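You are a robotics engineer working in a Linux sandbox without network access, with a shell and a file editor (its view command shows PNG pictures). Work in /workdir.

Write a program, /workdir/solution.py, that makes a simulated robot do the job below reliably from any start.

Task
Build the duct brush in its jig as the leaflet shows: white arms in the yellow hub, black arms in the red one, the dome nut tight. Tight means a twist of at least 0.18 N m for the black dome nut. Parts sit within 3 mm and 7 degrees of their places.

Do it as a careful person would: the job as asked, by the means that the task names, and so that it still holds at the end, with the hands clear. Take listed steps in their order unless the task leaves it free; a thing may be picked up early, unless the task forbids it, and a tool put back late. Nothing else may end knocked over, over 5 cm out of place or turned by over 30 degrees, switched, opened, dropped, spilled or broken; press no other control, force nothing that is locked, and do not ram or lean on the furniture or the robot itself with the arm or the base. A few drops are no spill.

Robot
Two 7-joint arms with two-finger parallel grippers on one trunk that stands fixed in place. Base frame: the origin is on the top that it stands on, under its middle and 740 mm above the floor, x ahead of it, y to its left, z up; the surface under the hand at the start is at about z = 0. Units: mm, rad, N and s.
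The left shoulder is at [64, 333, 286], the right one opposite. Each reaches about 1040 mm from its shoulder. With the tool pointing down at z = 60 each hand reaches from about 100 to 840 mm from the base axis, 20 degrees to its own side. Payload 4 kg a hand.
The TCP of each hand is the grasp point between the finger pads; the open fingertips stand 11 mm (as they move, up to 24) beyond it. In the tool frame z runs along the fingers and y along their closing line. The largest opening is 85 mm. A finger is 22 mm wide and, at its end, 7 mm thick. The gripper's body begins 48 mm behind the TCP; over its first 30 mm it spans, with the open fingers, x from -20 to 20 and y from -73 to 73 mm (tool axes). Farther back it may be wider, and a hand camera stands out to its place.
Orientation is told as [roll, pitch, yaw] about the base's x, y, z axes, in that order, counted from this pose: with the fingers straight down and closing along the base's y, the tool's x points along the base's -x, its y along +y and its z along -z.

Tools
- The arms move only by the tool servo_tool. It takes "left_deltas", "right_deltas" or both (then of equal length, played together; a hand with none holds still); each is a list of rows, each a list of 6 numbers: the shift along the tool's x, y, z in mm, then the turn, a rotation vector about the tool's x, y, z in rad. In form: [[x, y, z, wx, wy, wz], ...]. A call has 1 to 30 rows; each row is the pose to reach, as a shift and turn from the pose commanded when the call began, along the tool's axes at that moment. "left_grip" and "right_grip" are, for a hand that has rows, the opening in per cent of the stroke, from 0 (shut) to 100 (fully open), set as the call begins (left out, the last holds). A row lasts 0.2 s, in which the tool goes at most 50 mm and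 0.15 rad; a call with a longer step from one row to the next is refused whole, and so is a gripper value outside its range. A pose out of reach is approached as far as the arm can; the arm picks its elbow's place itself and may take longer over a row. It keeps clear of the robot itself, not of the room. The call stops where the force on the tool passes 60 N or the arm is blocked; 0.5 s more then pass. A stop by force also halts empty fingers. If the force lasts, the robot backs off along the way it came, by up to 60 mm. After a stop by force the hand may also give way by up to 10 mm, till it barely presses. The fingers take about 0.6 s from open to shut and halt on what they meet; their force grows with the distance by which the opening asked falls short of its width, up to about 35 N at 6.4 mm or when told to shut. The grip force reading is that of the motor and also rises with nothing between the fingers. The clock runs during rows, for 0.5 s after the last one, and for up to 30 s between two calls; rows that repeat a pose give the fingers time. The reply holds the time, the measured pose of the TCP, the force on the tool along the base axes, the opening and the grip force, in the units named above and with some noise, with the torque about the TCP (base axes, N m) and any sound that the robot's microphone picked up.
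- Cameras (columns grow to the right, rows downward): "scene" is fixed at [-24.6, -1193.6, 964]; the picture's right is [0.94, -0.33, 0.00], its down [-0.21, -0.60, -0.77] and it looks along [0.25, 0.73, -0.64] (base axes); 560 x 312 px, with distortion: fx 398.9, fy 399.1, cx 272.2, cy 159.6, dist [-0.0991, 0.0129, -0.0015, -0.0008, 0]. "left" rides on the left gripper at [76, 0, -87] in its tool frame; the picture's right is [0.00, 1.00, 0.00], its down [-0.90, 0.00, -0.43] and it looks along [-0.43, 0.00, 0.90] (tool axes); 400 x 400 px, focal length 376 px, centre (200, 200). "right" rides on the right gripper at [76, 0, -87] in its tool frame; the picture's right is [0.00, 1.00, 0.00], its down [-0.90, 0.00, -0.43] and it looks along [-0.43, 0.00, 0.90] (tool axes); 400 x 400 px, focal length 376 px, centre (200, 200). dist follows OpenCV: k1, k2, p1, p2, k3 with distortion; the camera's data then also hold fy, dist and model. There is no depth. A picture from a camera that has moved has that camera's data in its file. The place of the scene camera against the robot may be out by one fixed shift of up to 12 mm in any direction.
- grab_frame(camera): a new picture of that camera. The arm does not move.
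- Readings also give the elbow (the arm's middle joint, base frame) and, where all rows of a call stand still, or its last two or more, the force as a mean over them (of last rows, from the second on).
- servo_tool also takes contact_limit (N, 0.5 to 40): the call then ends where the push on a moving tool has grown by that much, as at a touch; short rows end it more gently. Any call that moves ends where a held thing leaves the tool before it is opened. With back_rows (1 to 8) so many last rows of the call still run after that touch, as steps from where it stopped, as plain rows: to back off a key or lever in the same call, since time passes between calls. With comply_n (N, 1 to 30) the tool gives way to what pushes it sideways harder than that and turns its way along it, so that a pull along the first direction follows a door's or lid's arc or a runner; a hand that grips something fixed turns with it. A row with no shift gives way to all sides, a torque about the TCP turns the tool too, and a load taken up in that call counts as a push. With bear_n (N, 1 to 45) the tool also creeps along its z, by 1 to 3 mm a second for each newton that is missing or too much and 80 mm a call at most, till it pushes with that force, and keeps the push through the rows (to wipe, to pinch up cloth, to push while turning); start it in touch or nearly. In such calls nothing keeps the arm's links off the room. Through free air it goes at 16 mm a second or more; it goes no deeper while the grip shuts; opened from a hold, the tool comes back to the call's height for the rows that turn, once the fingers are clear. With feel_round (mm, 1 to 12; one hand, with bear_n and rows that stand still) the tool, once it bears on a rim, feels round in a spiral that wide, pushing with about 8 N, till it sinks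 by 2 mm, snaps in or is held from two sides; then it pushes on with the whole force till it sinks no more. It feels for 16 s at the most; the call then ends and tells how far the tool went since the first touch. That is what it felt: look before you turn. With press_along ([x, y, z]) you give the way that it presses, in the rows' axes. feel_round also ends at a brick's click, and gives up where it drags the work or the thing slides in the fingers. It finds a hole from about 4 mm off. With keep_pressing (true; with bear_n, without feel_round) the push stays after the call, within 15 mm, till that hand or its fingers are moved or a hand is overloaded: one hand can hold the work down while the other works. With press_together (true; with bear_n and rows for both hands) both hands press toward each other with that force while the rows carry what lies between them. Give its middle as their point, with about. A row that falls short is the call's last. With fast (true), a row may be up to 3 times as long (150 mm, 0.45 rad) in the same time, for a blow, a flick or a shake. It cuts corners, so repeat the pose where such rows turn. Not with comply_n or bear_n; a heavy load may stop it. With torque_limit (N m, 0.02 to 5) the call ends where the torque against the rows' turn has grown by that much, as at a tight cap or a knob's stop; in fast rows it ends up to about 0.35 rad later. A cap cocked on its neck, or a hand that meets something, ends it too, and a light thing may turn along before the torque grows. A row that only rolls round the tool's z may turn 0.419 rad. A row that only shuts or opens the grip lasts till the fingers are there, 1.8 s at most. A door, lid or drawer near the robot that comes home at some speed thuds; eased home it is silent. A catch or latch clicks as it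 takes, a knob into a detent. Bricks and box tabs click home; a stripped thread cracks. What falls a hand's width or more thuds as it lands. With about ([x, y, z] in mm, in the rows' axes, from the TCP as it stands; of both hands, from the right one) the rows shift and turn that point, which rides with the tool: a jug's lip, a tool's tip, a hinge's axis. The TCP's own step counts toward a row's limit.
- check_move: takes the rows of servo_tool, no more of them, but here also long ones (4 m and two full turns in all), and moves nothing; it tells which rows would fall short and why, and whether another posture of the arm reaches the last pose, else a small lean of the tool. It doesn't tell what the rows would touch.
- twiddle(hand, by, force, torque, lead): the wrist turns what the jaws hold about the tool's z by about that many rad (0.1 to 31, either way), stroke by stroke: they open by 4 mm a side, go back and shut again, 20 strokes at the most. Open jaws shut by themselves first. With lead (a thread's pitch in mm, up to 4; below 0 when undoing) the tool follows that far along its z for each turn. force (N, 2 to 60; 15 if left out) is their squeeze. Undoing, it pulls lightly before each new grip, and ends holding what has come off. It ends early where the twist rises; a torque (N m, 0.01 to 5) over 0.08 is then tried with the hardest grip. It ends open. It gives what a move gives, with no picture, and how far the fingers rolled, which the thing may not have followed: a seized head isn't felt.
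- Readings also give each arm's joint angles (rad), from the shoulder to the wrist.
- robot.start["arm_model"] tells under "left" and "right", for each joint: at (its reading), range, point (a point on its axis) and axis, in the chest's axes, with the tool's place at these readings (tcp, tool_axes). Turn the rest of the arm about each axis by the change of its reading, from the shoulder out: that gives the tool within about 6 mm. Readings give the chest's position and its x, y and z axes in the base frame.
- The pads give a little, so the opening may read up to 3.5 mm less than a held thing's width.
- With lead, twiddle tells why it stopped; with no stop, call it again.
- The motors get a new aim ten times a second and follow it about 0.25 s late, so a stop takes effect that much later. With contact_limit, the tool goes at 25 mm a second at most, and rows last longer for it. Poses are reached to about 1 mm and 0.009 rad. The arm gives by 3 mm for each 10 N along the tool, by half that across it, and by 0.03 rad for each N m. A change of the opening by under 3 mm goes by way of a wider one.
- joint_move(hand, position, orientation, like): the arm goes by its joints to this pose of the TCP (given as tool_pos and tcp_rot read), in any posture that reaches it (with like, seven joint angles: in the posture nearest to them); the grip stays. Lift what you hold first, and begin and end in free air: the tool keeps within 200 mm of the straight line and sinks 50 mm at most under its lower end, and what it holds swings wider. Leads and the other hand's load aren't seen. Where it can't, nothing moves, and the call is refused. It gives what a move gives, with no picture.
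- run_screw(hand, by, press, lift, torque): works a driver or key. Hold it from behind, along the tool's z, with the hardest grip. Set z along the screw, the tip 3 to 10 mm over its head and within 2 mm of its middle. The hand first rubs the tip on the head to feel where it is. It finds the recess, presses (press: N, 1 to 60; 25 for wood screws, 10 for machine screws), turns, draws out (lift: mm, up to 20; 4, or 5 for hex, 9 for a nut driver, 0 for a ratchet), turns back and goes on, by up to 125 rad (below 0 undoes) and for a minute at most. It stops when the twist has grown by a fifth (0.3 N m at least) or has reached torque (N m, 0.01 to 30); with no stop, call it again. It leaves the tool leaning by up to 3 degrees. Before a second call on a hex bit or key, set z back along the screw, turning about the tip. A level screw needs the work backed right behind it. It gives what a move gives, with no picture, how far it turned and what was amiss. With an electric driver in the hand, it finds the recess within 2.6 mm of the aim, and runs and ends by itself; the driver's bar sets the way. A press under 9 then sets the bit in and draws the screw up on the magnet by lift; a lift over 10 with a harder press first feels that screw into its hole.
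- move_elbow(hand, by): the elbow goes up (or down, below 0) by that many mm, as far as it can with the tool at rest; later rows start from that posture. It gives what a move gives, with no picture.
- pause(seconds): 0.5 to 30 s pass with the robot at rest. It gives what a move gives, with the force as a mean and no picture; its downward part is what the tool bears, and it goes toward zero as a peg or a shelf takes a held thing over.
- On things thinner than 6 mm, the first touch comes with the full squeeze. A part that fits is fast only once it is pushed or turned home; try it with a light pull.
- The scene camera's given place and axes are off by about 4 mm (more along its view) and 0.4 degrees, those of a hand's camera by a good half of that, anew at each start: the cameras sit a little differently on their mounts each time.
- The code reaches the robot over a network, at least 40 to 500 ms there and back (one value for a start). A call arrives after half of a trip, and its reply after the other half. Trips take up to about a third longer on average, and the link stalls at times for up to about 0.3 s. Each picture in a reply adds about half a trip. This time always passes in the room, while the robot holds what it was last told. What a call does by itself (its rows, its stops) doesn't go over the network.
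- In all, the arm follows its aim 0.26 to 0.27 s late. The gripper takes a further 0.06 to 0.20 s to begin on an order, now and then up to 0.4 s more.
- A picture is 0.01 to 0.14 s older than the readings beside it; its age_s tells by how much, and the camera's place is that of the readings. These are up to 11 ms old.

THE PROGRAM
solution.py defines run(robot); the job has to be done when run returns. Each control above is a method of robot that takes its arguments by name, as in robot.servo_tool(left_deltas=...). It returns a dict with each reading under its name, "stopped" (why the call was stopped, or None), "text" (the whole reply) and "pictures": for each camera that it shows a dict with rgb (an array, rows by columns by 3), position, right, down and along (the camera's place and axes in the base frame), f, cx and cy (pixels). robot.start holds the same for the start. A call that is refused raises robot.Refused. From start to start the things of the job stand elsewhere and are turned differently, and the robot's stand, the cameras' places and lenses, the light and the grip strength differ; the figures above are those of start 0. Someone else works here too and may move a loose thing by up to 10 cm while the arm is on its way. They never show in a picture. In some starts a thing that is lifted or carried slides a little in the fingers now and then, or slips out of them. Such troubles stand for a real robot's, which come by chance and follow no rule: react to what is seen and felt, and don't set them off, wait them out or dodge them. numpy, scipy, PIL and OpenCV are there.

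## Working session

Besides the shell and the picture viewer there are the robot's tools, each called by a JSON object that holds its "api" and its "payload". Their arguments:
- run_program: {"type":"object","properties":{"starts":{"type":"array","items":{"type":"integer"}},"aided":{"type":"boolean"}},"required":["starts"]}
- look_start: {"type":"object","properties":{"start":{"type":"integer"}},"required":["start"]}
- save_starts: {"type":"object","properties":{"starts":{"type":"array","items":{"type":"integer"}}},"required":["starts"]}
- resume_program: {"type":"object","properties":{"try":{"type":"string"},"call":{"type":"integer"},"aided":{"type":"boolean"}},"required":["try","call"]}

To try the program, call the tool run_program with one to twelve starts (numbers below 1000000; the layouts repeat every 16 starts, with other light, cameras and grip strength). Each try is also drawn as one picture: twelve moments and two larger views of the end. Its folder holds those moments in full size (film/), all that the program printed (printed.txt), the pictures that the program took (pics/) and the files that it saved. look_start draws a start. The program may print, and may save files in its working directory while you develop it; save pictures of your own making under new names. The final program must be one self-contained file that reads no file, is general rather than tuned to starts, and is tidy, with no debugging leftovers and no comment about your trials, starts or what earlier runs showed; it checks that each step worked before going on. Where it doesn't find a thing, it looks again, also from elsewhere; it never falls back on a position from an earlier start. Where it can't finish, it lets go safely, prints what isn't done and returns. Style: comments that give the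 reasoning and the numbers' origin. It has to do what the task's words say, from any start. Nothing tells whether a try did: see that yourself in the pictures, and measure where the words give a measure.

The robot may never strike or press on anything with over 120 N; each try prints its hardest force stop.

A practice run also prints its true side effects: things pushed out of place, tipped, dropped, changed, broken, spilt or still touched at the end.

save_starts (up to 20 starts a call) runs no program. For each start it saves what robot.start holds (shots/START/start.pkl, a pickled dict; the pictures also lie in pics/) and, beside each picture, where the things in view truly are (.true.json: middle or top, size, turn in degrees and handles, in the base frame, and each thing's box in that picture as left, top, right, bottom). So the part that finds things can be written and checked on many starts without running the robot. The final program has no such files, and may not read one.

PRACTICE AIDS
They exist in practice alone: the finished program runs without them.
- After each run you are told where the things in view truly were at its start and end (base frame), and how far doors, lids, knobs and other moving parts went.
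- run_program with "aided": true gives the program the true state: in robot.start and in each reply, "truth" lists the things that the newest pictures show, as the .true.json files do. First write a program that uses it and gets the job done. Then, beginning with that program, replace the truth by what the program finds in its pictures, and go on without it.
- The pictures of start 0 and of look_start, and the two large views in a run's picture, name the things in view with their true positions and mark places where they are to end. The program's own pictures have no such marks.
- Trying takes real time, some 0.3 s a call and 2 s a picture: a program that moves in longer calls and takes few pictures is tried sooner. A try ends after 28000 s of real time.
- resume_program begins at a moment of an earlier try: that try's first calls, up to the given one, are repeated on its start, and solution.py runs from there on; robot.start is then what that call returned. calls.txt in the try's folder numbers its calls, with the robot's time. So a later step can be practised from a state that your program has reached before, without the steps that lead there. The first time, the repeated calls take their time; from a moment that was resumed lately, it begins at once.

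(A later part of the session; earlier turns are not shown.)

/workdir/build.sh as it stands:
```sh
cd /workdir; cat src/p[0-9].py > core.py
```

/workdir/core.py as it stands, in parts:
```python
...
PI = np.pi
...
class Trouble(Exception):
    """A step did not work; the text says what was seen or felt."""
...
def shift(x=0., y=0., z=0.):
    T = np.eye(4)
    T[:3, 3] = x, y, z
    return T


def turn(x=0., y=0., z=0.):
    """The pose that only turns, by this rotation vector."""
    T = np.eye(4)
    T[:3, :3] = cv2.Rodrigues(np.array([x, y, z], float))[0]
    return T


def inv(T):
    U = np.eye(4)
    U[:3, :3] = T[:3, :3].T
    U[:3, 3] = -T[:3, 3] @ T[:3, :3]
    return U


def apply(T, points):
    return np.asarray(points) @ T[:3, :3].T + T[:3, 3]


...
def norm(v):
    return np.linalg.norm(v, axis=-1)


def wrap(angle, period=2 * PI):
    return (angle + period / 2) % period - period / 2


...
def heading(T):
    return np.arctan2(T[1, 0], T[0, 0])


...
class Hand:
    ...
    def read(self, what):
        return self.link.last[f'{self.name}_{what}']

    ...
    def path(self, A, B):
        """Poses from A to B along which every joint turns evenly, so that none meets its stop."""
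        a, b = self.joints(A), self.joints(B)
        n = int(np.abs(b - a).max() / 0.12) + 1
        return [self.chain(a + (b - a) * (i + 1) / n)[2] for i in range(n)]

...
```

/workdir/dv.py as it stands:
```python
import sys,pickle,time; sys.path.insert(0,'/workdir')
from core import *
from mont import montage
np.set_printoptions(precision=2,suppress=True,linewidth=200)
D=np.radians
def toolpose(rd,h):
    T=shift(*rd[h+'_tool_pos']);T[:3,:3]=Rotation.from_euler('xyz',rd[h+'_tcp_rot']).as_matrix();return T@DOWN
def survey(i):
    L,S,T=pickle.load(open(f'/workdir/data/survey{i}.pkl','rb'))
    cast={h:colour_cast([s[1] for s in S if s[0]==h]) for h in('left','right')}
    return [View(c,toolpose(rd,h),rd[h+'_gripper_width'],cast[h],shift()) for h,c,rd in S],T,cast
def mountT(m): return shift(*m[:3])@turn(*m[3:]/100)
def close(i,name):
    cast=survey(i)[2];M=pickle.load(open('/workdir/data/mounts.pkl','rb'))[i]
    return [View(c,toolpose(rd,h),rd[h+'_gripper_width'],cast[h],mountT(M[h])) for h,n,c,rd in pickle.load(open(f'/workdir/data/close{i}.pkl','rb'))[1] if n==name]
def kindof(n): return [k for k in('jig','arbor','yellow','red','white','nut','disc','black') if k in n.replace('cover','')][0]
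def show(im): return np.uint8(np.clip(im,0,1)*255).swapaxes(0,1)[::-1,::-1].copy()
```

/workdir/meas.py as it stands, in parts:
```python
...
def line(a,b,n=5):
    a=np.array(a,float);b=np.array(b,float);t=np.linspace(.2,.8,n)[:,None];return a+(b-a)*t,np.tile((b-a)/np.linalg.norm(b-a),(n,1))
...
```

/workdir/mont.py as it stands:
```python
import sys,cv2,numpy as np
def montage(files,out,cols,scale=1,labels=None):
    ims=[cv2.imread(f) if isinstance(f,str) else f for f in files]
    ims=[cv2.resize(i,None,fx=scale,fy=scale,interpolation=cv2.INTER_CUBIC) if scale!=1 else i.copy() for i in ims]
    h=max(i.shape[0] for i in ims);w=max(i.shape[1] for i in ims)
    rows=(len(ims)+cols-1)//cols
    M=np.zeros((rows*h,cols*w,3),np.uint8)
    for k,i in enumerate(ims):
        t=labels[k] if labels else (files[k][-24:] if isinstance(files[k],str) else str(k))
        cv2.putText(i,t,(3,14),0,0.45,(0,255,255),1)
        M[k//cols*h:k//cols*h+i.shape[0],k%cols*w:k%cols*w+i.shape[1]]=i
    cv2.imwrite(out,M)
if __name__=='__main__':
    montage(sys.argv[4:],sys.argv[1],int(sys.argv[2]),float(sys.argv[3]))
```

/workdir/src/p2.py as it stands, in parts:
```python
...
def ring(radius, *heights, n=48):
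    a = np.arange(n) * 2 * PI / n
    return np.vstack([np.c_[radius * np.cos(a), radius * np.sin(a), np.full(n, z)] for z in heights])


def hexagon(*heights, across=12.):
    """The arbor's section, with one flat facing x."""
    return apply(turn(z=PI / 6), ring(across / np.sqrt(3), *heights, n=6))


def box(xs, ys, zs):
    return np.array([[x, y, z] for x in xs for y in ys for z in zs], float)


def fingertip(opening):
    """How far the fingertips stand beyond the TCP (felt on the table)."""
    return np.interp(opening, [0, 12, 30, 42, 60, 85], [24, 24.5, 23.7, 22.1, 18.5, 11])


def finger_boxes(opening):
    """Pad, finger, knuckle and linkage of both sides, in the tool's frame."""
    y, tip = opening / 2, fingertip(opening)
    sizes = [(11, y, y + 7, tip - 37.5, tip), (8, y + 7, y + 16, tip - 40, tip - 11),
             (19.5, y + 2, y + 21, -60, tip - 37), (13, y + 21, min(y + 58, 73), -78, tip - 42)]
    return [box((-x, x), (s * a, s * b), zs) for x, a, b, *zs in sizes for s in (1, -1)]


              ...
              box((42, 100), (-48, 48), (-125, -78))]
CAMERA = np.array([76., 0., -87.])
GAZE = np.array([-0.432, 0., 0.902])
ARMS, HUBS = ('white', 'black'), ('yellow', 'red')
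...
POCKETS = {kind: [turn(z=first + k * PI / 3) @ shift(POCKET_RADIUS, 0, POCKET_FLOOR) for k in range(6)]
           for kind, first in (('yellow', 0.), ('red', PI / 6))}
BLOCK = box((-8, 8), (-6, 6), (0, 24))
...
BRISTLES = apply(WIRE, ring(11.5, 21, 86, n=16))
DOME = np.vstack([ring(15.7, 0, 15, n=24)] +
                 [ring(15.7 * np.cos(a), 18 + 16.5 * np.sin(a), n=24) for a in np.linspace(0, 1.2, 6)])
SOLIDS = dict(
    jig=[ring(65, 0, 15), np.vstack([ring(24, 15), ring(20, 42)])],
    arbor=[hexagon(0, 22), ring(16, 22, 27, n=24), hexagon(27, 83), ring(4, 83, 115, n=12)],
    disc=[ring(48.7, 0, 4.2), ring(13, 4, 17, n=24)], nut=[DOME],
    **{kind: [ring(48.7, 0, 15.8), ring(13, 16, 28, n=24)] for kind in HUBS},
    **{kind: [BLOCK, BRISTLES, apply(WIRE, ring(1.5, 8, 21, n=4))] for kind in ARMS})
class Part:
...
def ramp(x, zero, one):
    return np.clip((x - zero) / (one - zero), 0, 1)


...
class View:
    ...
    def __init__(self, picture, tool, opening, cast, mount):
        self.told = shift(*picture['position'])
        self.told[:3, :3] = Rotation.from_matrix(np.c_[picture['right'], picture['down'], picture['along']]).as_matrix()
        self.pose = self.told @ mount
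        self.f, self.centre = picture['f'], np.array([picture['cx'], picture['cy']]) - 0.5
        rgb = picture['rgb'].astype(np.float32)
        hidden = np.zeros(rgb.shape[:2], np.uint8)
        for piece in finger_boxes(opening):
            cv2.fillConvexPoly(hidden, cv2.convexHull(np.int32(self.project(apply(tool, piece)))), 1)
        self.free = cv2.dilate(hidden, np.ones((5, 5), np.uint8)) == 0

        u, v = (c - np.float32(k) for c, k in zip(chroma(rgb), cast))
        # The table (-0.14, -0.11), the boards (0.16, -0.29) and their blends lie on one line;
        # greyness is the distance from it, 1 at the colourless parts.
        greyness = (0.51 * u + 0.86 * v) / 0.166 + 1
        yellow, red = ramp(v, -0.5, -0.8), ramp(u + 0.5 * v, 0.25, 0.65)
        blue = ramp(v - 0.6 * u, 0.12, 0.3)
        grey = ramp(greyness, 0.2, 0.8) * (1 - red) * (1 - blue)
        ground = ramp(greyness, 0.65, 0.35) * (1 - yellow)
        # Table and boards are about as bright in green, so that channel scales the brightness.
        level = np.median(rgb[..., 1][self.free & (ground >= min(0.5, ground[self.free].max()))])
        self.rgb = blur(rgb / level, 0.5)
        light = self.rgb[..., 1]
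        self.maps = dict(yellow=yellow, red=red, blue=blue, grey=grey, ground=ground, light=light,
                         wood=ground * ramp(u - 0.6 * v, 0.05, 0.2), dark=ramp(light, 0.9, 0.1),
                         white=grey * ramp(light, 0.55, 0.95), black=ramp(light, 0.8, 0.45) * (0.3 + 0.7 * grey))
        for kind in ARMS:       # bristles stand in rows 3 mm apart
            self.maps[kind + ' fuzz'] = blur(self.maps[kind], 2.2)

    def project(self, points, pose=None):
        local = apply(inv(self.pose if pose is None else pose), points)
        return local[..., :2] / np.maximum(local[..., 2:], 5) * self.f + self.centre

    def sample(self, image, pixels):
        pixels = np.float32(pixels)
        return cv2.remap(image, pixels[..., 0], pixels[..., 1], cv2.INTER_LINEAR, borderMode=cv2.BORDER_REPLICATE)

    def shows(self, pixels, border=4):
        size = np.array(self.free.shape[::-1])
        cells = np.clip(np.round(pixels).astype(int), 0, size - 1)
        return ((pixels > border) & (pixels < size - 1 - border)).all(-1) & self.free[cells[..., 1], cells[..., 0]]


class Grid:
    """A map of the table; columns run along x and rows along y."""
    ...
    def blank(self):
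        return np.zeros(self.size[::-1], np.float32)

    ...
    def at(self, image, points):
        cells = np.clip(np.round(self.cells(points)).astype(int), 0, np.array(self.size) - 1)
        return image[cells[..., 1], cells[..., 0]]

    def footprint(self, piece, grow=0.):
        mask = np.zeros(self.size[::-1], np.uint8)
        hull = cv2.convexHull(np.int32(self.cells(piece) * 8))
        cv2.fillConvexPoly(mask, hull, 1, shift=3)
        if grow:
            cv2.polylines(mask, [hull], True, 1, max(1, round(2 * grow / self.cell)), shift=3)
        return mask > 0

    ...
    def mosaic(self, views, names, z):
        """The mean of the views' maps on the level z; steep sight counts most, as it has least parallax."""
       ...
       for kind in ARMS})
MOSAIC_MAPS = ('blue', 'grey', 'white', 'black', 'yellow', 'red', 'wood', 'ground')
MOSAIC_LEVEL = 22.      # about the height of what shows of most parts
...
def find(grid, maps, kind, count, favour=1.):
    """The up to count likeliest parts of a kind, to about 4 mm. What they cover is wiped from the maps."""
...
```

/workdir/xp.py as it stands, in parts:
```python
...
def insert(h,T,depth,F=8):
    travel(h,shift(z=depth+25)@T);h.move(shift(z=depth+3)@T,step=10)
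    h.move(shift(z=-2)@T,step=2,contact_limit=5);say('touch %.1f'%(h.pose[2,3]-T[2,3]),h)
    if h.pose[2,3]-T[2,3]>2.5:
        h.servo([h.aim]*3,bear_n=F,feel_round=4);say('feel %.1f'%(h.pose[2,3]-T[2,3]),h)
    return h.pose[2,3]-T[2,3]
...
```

View /workdir/v/a.png

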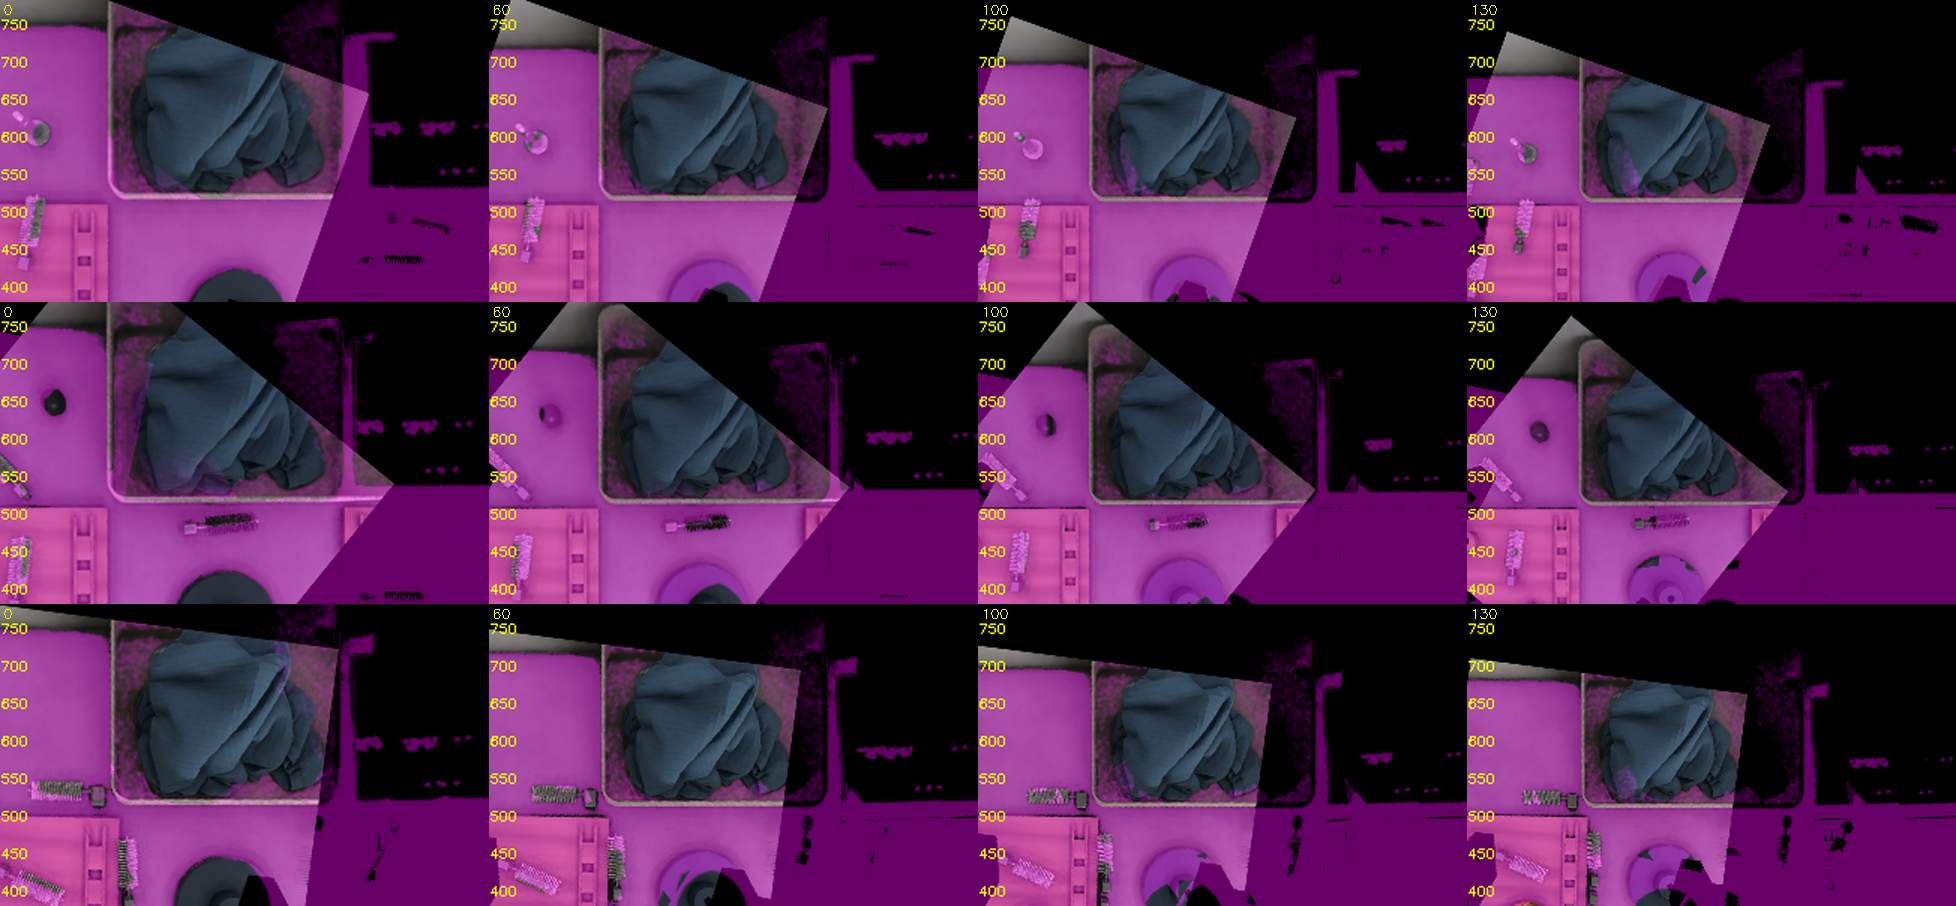

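```bash
cd /workdir; python - <<'E'
s=open('src/p2.py').read()
a=s.index("def finger_boxes");b=s.index("CAMERA =")
s=s[:a]+'''def finger_pieces(opening):
    """Pad, finger, knuckle and linkage of both sides, in the tool's frame."""
    y, tip, part = opening / 2, fingertip(opening), opening / 85
    linkage = [[x, *yz] for x in (-14, 14) for yz in ((y + 15, tip - 42), (20, -85), (y + 31, tip - 46),
                                                      (62 + 8 * part, -60 - 24 * part))]
    pieces = [box((-11, 11), (y, y + 7), (tip - 37.5, tip)), box((-8, 8), (y + 7, y + 16), (tip - 42, tip - 11)),
              box((-19.5, 19.5), (y + 2, y + 19), (-55, tip - 37)), np.array(linkage)]
    return [piece * [1, side, 1] for piece in pieces for side in (1, -1)]


# Palm, wrist and hand camera.
BODY_PIECES = [box((-20, 20), (-38, 38), (-78, -48)), box((-40, 40), (-40, 40), (-310, -78)),
               box((40, 100), (-48, 48), (-125, -78))]
'''+s[b:]
s=s.replace("finger_boxes","finger_pieces")
s=s.replace('''        self.pose = self.told @ mount
''','''        self.tool, self.opening = tool, opening
''')
s=s.replace('''        hidden = np.zeros(rgb.shape[:2], np.uint8)
        for piece in finger_pieces(opening):
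            cv2.fillConvexPoly(hidden, cv2.convexHull(np.int32(self.project(apply(tool, piece)))), 1)
        self.free = cv2.dilate(hidden, np.ones((5, 5), np.uint8)) == 0
''','''        self.shape = rgb.shape[:2]
        self.place(mount)
''')
s=s.replace('''    def project(self, points, pose=None):''','''    def place(self, mount):
        """Sets the camera's error on its mount (None while unknown) and masks the fingers."""
        self.pose = self.told if mount is None else self.told @ mount
        hidden = np.zeros(self.shape, np.uint8)
        for piece in finger_pieces(self.opening):
            cv2.fillConvexPoly(hidden, cv2.convexHull(np.int32(self.project(apply(self.tool, piece)))), 1)
        # A mount that is 5 mm off moves the fingers by 20 pixels.
        self.free = cv2.dilate(hidden, np.ones((41, 41) if mount is None else (5, 5), np.uint8)) == 0

    def project(self, points, pose=None):''')
s=s.replace("np.array(self.free.shape[::-1])","np.array(self.shape[::-1])")
s=s.replace("black=ramp(light, 0.8, 0.45) * (0.3 + 0.7 * grey))","black=ramp(light, 1.0, 0.6) * (0.15 + 0.85 * grey))")
s=s.replace("        self.maps = dict(","        wood = ground * ramp(u - 0.6 * v, 0.05, 0.2)\n        self.maps = dict(").replace("wood=ground * ramp(u - 0.6 * v, 0.05, 0.2), dark","wood=wood, green=(ground - wood) * ramp(light, 0.45, 0.65), dark")
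s=s.replace("'wood', 'ground')","'wood', 'green', 'ground')")
open('src/p2.py','w').write(s)
E
cat > src/p3.py <<'E'


# ---------------------------------------------------------------- measuring parts
# A part is measured by laying the outlines of its pieces on the edges in the pictures. An outline is
# (corners, map, sharp, covers): the map is higher inside than outside (None: any edge will do), a sharp
# outline is finished on the plain colour edge, and covers are pieces that can hide it.

def hub_outlines(kind):
    return [(SOLIDS[kind][0], kind, True, []), (ring(48.7, 15.7), None, True, [])] + [
        (apply(pocket, box((-8.2, 8.2), (-6.2, 6.2), [11.7])), 'dark', True, [SOLIDS[kind][1]])
        for pocket in POCKETS[kind]]


def arm_outlines(kind, up):
    """The bristles, and the block's face that looks up; its edges are bevelled by 0.8 mm."""
    face = (box((-7.7, 7.7), (-5.6, 5.6), [23.3]) if abs(up[1]) < 0.7 else
            box((-7.8, 7.8), [5.4 * np.sign(up[1])], (0.4, 23.6)))
    return [(face, 'white', True, [BRISTLES]), (BRISTLES, kind + ' fuzz', False, [BLOCK])]


def outlines(part):
    kind, solids = part.kind, SOLIDS[part.kind]
    if kind == 'jig':
        return [(solids[0], 'blue', False, []), (ring(65, 15, n=64), None, True, []),
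                (ring(20, 42), None, True, []), (hexagon(42, across=12.1), 'dark', True, [])]
    if kind in HUBS:
        return hub_outlines(kind)
    if kind in ARMS:
        return arm_outlines(kind, part.pose[2, :3])
    if kind == 'disc':
        return [(solids[0], 'grey', True, []), (ring(12.8, 16.8), None, True, []), (ring(7.5, 16.5), None, True, [])]
    if kind == 'nut':
        return [(DOME, 'black', True, [])]
    stub, flange, shaft, neck = solids
    if part.upright:        # the upright shaft mirrors the table; only flange and thread stand out
        return [(ring(15.8, 26.6), 'white', True, [shaft, neck]), (ring(3.9, 102, 114.5, n=12), 'white', True, [])]
    return [(stub, 'white', False, [flange]), (flange, 'white', False, [stub, shaft]),
            (shaft, 'white', False, [flange, neck]), (neck, 'white', True, [shaft])]


def hull(view, points):
    """The corners on a piece's outline in a picture, their pixels, and the outward normals of its sides."""
    pixels = view.project(points)
    order = cv2.convexHull(np.float32(pixels), returnPoints=False)[:, 0]
    sides = np.roll(pixels[order], -1, 0) - pixels[order]
    return order, pixels[order], sides[:, ::-1] * [1, -1] / (norm(sides)[:, None] + 1e-9)


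def trace(view, pose, outline, covers=()):
    """Points every few pixels along what shows of an outline: in the part's frame, as pixels, and their normals."""
    corners = outline[0]
    order, pixels, normals = hull(view, apply(pose, corners))
    lengths = norm(np.roll(pixels, -1, 0) - pixels)
    ends = np.cumsum(lengths)
    marks = np.arange(1.5, ends[-1], max(3., ends[-1] / 90))
    side = np.searchsorted(ends, marks)
    back = ((ends[side] - marks) / lengths[side])[:, None]
    points = corners[order[side]] * back + corners[np.roll(order, -1)[side]] * (1 - back)
    pixels, normals = view.project(apply(pose, points)), normals[side]
    keep = view.shows(pixels) & view.shows(pixels + 2 * normals)
    for cover in [apply(pose, piece) for piece in outline[3]] + list(covers):
        _, rim, outward = hull(view, cover)
        keep &= ((pixels[:, None] - rim) * outward).sum(-1).max(1) > 2
    return points[keep], pixels[keep], normals[keep]


def edge_profile(view, name, pixels, normals, offsets):
    """How strong an edge (about 0 to 1) lies at each offset along each normal."""
    along = normals[:, None, ::-1] * [1, -1]
    spots = pixels[:, None] + offsets[:, None] * normals[:, None]
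    image = view.rgb if name is None else view.maps[name]
    span = 2.5 if name and 'fuzz' in name else 0.8 if name is None else 1.3
    inner, outer = (sum(view.sample(image, spots + s * span * normals[:, None] + k * along) for k in (-1, 0, 1)) / 3
                    for s in (-1, 1))
    return norm(inner - outer) * 2.5 if name is None else (inner - outer) * 1.6


def match_edges(view, pose, lines, radius, covers):
    """Outline points with the edge found near each: points, edge pixels, normals, weights, outline numbers."""
    found = []
    for number, outline in enumerate(lines):
        _, name, sharp, _ = outline
        if name is None and radius > 4:
            continue
        points, pixels, normals = trace(view, pose, outline, covers)
        if not len(points):
            continue
        offsets = np.arange(-radius - 1, radius + 1.01, 0.5 if radius > 3 else 0.25)
        strength = edge_profile(view, None if sharp and radius <= 2 else name, pixels, normals, offsets)
        middle = strength[:, 1:-1]
        peaks = (middle >= strength[:, :-2]) & (middle >= strength[:, 2:])
        pull = np.minimum(middle, 1 + middle / 20) * peaks * np.exp(-0.7 * (offsets[1:-1] / radius) ** 2)
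        best = pull.argmax(1)
        rows = np.arange(len(best))
        weights = ramp(middle[rows, best] * peaks[rows, best], 0.08, 0.4) * (0.5 if 'fuzz' in str(name) else 1.)
        found.append((points, pixels + offsets[best + 1, None] * normals, normals, weights, np.full(len(best), number)))
    return [np.concatenate(column) for column in zip(*found)]


# How far a pose may stray from its guess: x, y, z in mm, then turns about them, in the part's frame.
LOOSE = np.array([20, 20, 20, 0.3, 0.3, 0.3])
LEVEL = np.array([20, 20, 20, 1e-4, 1e-4, 0.3])


def fit(part, views, play=LOOSE, radii=(10, 6, 3, 2, 1.5), covers=(), lines=None, mount=None):
    """The part moved onto its edges in the views; its support is the share of outline that found them.

    Given a mount (a list with one pose), the camera's error on its mount is fitted as well.
    """
    lines = lines or outlines(part)
    pivot = shift(*np.vstack([line[0] for line in lines]).mean(0))
    spread = np.r_[play, [3, 3, 3, 0.01, 0.01, 0.01] if mount else []]      # the mount's, as the task gives it
    x = np.zeros(len(spread))

    def unpack(x):
        step = x * spread
        pose = part.pose @ pivot @ shift(*step[:3]) @ turn(*step[3:6]) @ inv(pivot)
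        return pose, shift(*step[6:9]) @ turn(*step[9:]) if mount else None

    def errors(x):
        pose, error = unpack(x)
        return np.concatenate([((view.project(apply(pose, m[0]), view.told @ error if mount else None) - m[1])
                                * m[2]).sum(1) for view, m in matches])

    result = Part(part.kind, part.pose)
    result.support = 0.
    for radius in radii:
        matches = [(view, m) for view in views if (m := match_edges(view, result.pose, lines, radius, covers))]
        if not matches:
            return result
        weights = np.concatenate([m[3] for _, m in matches])
        for _ in range(4):      # Gauss-Newton; edges far from their outline count less and less
            off = errors(x)
            slopes = np.stack([(errors(x + 1e-3 * unit) - off) / 1e-3 for unit in np.eye(len(x))], 1)
            w = 0.3 * weights / (1 + (off / (0.4 * radius)) ** 2)       # neighbouring points err alike
            x = x - np.linalg.solve(slopes.T @ (w[:, None] * slopes) + np.eye(len(x)), slopes.T @ (w * off) + x)
        result.pose, error = unpack(x)
        if mount:
            mount[0] = error
            for view in views:
                view.place(error)
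    numbers = np.concatenate([m[4] for _, m in matches])
    soft = np.array(['fuzz' in str(line[1]) for line in lines])[numbers]
    good = np.minimum(weights * (1 + soft), 1) * (np.abs(errors(x)) < np.where(soft, 2.5, 1.))
    result.support = np.mean([good[numbers == n].mean() for n in np.unique(numbers)])
    return result


def best_spin(part, views, lines, covers=()):
    """The part turned about its axis so that these outlines, which repeat every 60 degrees, lie on edges."""
    angles = np.radians(np.arange(-30, 30, 2.))
    scores = np.zeros(len(angles))
    for i, angle in enumerate(angles):
        for view in views:
            for outline in lines:
                _, pixels, normals = trace(view, part.pose @ turn(z=angle), outline, covers)
                if len(pixels):
                    scores[i] += edge_profile(view, outline[1], pixels, normals, np.zeros(1)).clip(0, 1).sum()
    return Part(part.kind, part.pose @ turn(z=angles[ndimage.gaussian_filter1d(scores, 1, mode='wrap').argmax()]))


def arbor_spin(part, views):
    """The upright arbor turned so that the six edges of its shaft and taper lie on the faint lines between its faces."""
    angles = np.radians(np.arange(0, 360, 2.))
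    heights = np.arange(29., 87., 1.)
    radii = np.interp(heights, [82.5, 88], [6.85, 4.3])
    scores = np.zeros(len(angles))
    for view in views:
        eye = apply(inv(part.pose), view.pose[:3, 3])
        facing = np.cos(angles - np.arctan2(eye[1], eye[0]))
        pixels = view.project(apply(part.pose, np.stack(np.broadcast_arrays(
            np.cos(angles)[:, None] * radii, np.sin(angles)[:, None] * radii, heights), -1)))
        along = pixels[:, -8] - pixels[:, 0]
        across = (along[:, ::-1] * [1, -1] / norm(along)[:, None])[:, None] * 0.8
        step = view.sample(view.rgb, pixels + across) - view.sample(view.rgb, pixels - across)
        strength = np.sqrt(norm(ndimage.uniform_filter1d(step, 7, axis=1))).mean(1)
        # Only edges well inside the silhouette tell the turn; the silhouette itself hardly changes.
        weight = ramp(facing, 0.45, 0.65)
        scores += weight * (strength - np.average(strength, weights=weight))
    scores = ndimage.gaussian_filter1d(scores.reshape(6, -1).sum(0), 1, mode='wrap')
    return Part('arbor', part.pose @ turn(z=angles[scores.argmax()] - PI / 6))


def measure(guess, views):
    """A part's pose from close views, in whichever of its ways of lying fits best."""
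    kind = guess.kind
    if kind == 'jig' or kind in HUBS:
        lines, play = outlines(guess), LEVEL if kind == 'jig' else LOOSE
        keyed = 3 if kind == 'jig' else 2
        part = fit(guess, views, play * [1, 1, 1, 1, 1, 1e-3], (16, 8, 4, 3), lines=lines[:keyed])
        return fit(best_spin(part, views, lines[keyed:]), views, play, (5, 3, 2, 1.5))
    if kind == 'disc':
        return fit(guess, views, LOOSE * [1, 1, 1, 1, 1, 1e-3], (16, 8, 4, 3, 2, 1.5))
    if kind == 'arbor' and guess.upright:
        part = fit(guess, views, LEVEL * [1, 1, 1, 1, 1, 1e-3])
        part.pose = arbor_spin(part, views).pose
        return part
    if kind == 'arbor':
        return fit(guess, views, [20, 20, 20, 0.1, 0.04, 1e-4])
    if kind == 'nut':
        centre = guess.pose @ shift(z=17)
        ways = [shift(), turn(x=PI)] + [turn(z=k * PI / 3) @ turn(y=PI / 2) for k in range(6)]
        fits = [fit(Part(kind, centre @ way @ shift(z=-17)), views, LOOSE * [1, 1, 1, 1, 1, 1e-3]) for way in ways]
        return max(fits, key=lambda part: part.support)
    # An arm stands on its block, or lies on either side, the bristles lifting its tip by 14 degrees.
    ways = [shift()] + [turn(y=-0.24) @ shift(z=7.5) @ turn(x=side * PI / 2) @ shift(z=-18) for side in (1, -1)]
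    fits = [fit(Part(kind, guess.pose @ way), views, [20, 20, 20, 0.06, 0.3, 0.3]) for way in ways]
    return max(fits, key=lambda part: part.support)


# ---------------------------------------------------------------- the bench

def square(grid, size):
    return np.ones((int(size / grid.cell) | 1,) * 2, np.uint8)


def solid_blocks(grid, mask, size):
    """What is left of a mask where squares of this size fit in, once its holes are filled."""
    return cv2.morphologyEx(np.uint8(ndimage.binary_fill_holes(mask)), cv2.MORPH_OPEN, square(grid, size)) > 0


def table_edges(grid, green):
    """The table's front, right and left edge, as far as it has been seen."""
    xs, ys = (grid.low[i] + grid.cell * np.flatnonzero((green > 0.5).sum(i) * grid.cell > 60) for i in (0, 1))
    if not len(xs) or not len(ys):
        raise Trouble('the pictures show no table')
    return xs[-1], ys[0], ys[-1]


class Bench:
    """The walls and the height of all that stands on the table, other than the parts."""

    def __init__(self, views, shoulders):
        self.grid = grid = Grid((-60, -900), (860, 900), 2.)
        x, y = grid.xy[..., 0], grid.xy[..., 1]
        maps, seen = grid.mosaic(views, ('green', 'wood', 'white'), 5.)
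        front, right, left = table_edges(grid, maps['green'])
        self.table = (x < front) & (y > right) & (y < left)

        def walled(beyond):     # walls are white; an edge that was not seen counts as one
            strip = seen & (beyond > 15) & (beyond < 60)
            return strip.sum() < 200 or maps['white'][strip].mean() > 0.5
        self.walls = (front, right if walled(right - y) else -2000., left if walled(y - left) else 2000.)

        self.height = grid.blank()
        boards = cv2.morphologyEx(np.uint8((maps['wood'] > 0.5) & self.table), cv2.MORPH_OPEN, square(grid, 14))
        for contour in cv2.findContours(boards, cv2.RETR_EXTERNAL, cv2.CHAIN_APPROX_SIMPLE)[0]:
            if cv2.contourArea(contour) * grid.cell ** 2 > 150 ** 2:
                self.add_board(cv2.boxPoints(cv2.minAreaRect(contour)) * grid.cell + grid.low, (left + right) / 2)

        # The basket shows sharply on the level of its rim, 105 mm; the white leaflet is 300 mm high.
        back = self.table & (x > 300)
        rim, _ = grid.mosaic(views, ('ground',), 105.)
        self.height[solid_blocks(grid, (rim['ground'] < 0.7) & back, 140)] = 135
        leaflet = cv2.morphologyEx(np.uint8(((maps['white'] > 0.6) | ~seen) & back), cv2.MORPH_OPEN, square(grid, 12))
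        leaflet = cv2.morphologyEx(leaflet, cv2.MORPH_CLOSE, square(grid, 8))
        self.height[solid_blocks(grid, leaflet, 120)] = 330
        # The arms' own bases and the mast between them.
        for spot, radius in [(s[:2], 50) for s in shoulders] + [((0, 0), 60)]:
            self.height[norm(grid.xy - spot) < radius] = 340
        self.open = self.table & (self.height < 100) & (x > 70)

    def add_board(self, corners, middle):
        """A board is 9 mm thick, with a rail along its inner edge; the left one also bears the arbor's holder."""
        side = np.sign(corners[:, 1].mean() - middle)
        inner = corners[np.argsort(side * corners[:, 1])[:2]]
        near, far = inner[np.argsort(inner[:, 0])]
        frame = shift(*far) @ turn(z=np.arctan2(*(far - near)[::-1]))
        pieces = [(np.c_[corners, np.zeros(4)], 9.5),
                  (apply(frame, box((-270, -8), (side * 17, side * 41), [0])), 16.5)]
        if side > 0:
            pieces.append((apply(frame @ shift(-56, 198), ring(18, 0)), 30))
        for piece, top in pieces:
            self.height[self.grid.footprint(piece)] = top

    def search(self, views, wanted, known):
        """Finds the wanted parts (kind: count) in views from above, leaving aside the known ones."""
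        grid = Grid((70, self.grid.xy[self.table][:, 1].min()), (self.walls[0], self.grid.xy[self.table][:, 1].max()), 2.)
        maps, _ = grid.mosaic(views, MOSAIC_MAPS, MOSAIC_LEVEL)
        free = self.grid.at(self.open, grid.xy)
        for part in known:
            for piece in part.solids():
                free &= ~grid.footprint(piece, 6)
        for image in maps.values():
            image *= free
        # Large and coloured parts first, since the small grey ones also match bits of those.
        order = ('jig', 'yellow', 'red', 'disc', 'white', 'black', 'arbor', 'nut')
        return [part for kind in order if wanted.get(kind) for part in find(grid, maps, kind, wanted[kind], free)]
E
sh build.sh
cat > v/t.py <<'E'
import sys; sys.path.insert(0,'/workdir')
from dv import *
ims=[]
for i in range(16):
    t=time.time();V,T,_=survey(i)
    for v in V:v.place(None)
    B=Bench(V,[np.array([60,330]),np.array([60,-330])]);t1=time.time()
    P=B.search(V,dict(jig=1,yellow=1,red=1,disc=1,white=6,black=6,arbor=1,nut=1),[])
    bad=[];sc={}
    for p in P:sc.setdefault(p.kind,[]).append(p.score)
    for tt in T:
        c=[p for p in P if p.kind==kindof(tt['name'])]
        p=min(c,key=lambda p:norm(p.middle[:2]-tt['centre'][:2])) if c else None
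        e=norm(p.middle[:2]-tt['centre'][:2]) if p else 999
        ey=abs(wrap(np.degrees(heading(p.pose))-tt['yaw'],360)) if p and p.kind in ARMS else 0
        if e>8 or ey>8:bad.append((tt['name'][:9],tt['centre'],round(e),round(ey),tt['tilt']))
    print(i,'%.1f %.1f'%(t1-t,time.time()-t1),B.walls,len(P),' '.join(f'{k[:3]}{min(v):.2f}' for k,v in sc.items()),bad)
    im=np.dstack([np.sqrt(B.height/340)]*3)+B.table[...,None]*[0,.15,0]
    for p in P:
        for s in p.solids():im[B.grid.footprint(s)]=[0,1,1] if p.kind!='black' else [1,0,1]
    ims.append(show(im))
montage(ims,'v/a.png',4,.55,[str(i) for i in range(16)])
E
python v/t.py | sed 's/np.float64//g'
```

```text
0 0.9 5.4 ((694.0), -2000.0, (496.0)) 18 jig1.00 yel1.00 red1.00 dis1.00 whi0.89 bla0.74 arb0.81 nut0.90 [('hexagon a', [388.0, 143.0, 67.0], 793, 0, 0)]
1 0.9 5.9 ((740.0), -2000.0, (648.0)) 18 jig0.99 yel0.99 red1.00 dis1.00 whi0.93 bla0.72 arb0.83 nut0.93 []
2 0.8 5.5 ((746.0), -2000.0, (548.0)) 18 jig1.00 yel0.99 red1.00 dis1.00 whi0.89 bla0.75 arb0.91 nut0.92 []
3 0.7 5.5 ((740.0), -2000.0, (442.0)) 18 jig1.00 yel1.00 red1.00 dis1.00 whi0.84 bla0.71 arb0.91 nut0.92 []
4 0.7 4.6 ((742.0), -2000.0, (446.0)) 18 jig0.99 yel1.00 red1.00 dis1.00 whi0.85 bla0.73 arb0.87 nut0.88 [('white bru', [127.0, 12.0, 15.0], 100, 20, 0), ('white bru', [566.0, 127.0, 16.0], 3, 10, 90)]
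5 0.6 4.3 ((742.0), -2000.0, (746.0)) 18 jig1.00 yel0.98 red1.00 dis1.00 whi0.84 bla0.72 arb0.87 nut0.88 []
6 0.5 4.2 ((738.0), -2000.0, (648.0)) 18 jig1.00 yel1.00 red1.00 dis1.00 whi0.85 bla0.73 arb0.84 nut0.90 []
7 0.6 4.9 ((752.0), -2000.0, (596.0)) 18 jig0.99 yel1.00 red0.99 dis1.00 whi0.74 bla0.55 arb0.87 nut0.91 [('hexagon a', [428.0, 155.0, 67.0], 9, 0, 0), ('yellow hu', [318.0, 419.0, 20.0], 12, 0, 7), ('white bru', [180.0, 347.0, 15.0], 11, 1, 0), ('white bru', [239.0, 115.0, 15.0], 11, 1, 0), ('white bru', [315.0, 260.0, 24.0], 10, 4, 0), ('white bru', [491.0, 433.0, 17.0], 10, 0, 11), ('white bru', [156.0, 203.0, 15.0], 14, 0, 0), ('white bru', [527.0, 246.0, 17.0], 10, 2, 3), ('black bru', [227.0, -13.0, 15.0], 154, 75, 0), ('black bru', [202.0, -183.0, 16.0], 4, 9, 90)]
8 0.7 5.0 ((740.0), -2000.0, (546.0)) 18 jig0.99 yel1.00 red1.00 dis1.00 whi0.81 bla0.70 arb0.82 nut0.90 []
9 0.6 5.1 ((740.0), -2000.0, (644.0)) 18 jig1.00 yel1.00 red1.00 dis1.00 whi0.94 bla0.72 arb0.83 nut0.89 []
10 0.7 4.8 ((744.0), -2000.0, (648.0)) 18 jig1.00 yel0.98 red1.00 dis1.00 whi0.95 bla0.75 arb0.86 nut0.91 []
11 0.7 5.5 ((738.0), -2000.0, (596.0)) 18 jig1.00 yel1.00 red1.00 dis1.00 whi0.87 bla0.72 arb0.90 nut0.88 []
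12 0.6 4.5 ((742.0), -2000.0, (452.0)) 18 jig0.99 yel1.00 red1.00 dis1.00 whi0.83 bla0.70 arb0.81 nut0.88 []
13 0.6 5.1 ((740.0), -2000.0, (448.0)) 18 jig1.00 yel1.00 red1.00 dis1.00 whi0.96 bla0.73 arb0.78 nut0.89 []
14 0.7 5.7 ((740.0), -2000.0, (744.0)) 18 jig1.00 yel1.00 red1.00 dis1.00 whi0.89 bla0.74 arb0.80 nut0.89 []
15 0.8 5.8 ((740.0), -2000.0, (446.0)) 18 jig1.00 yel1.00 red1.00 dis1.00 whi0.93 bla0.74 arb0.84 nut0.91 []
```

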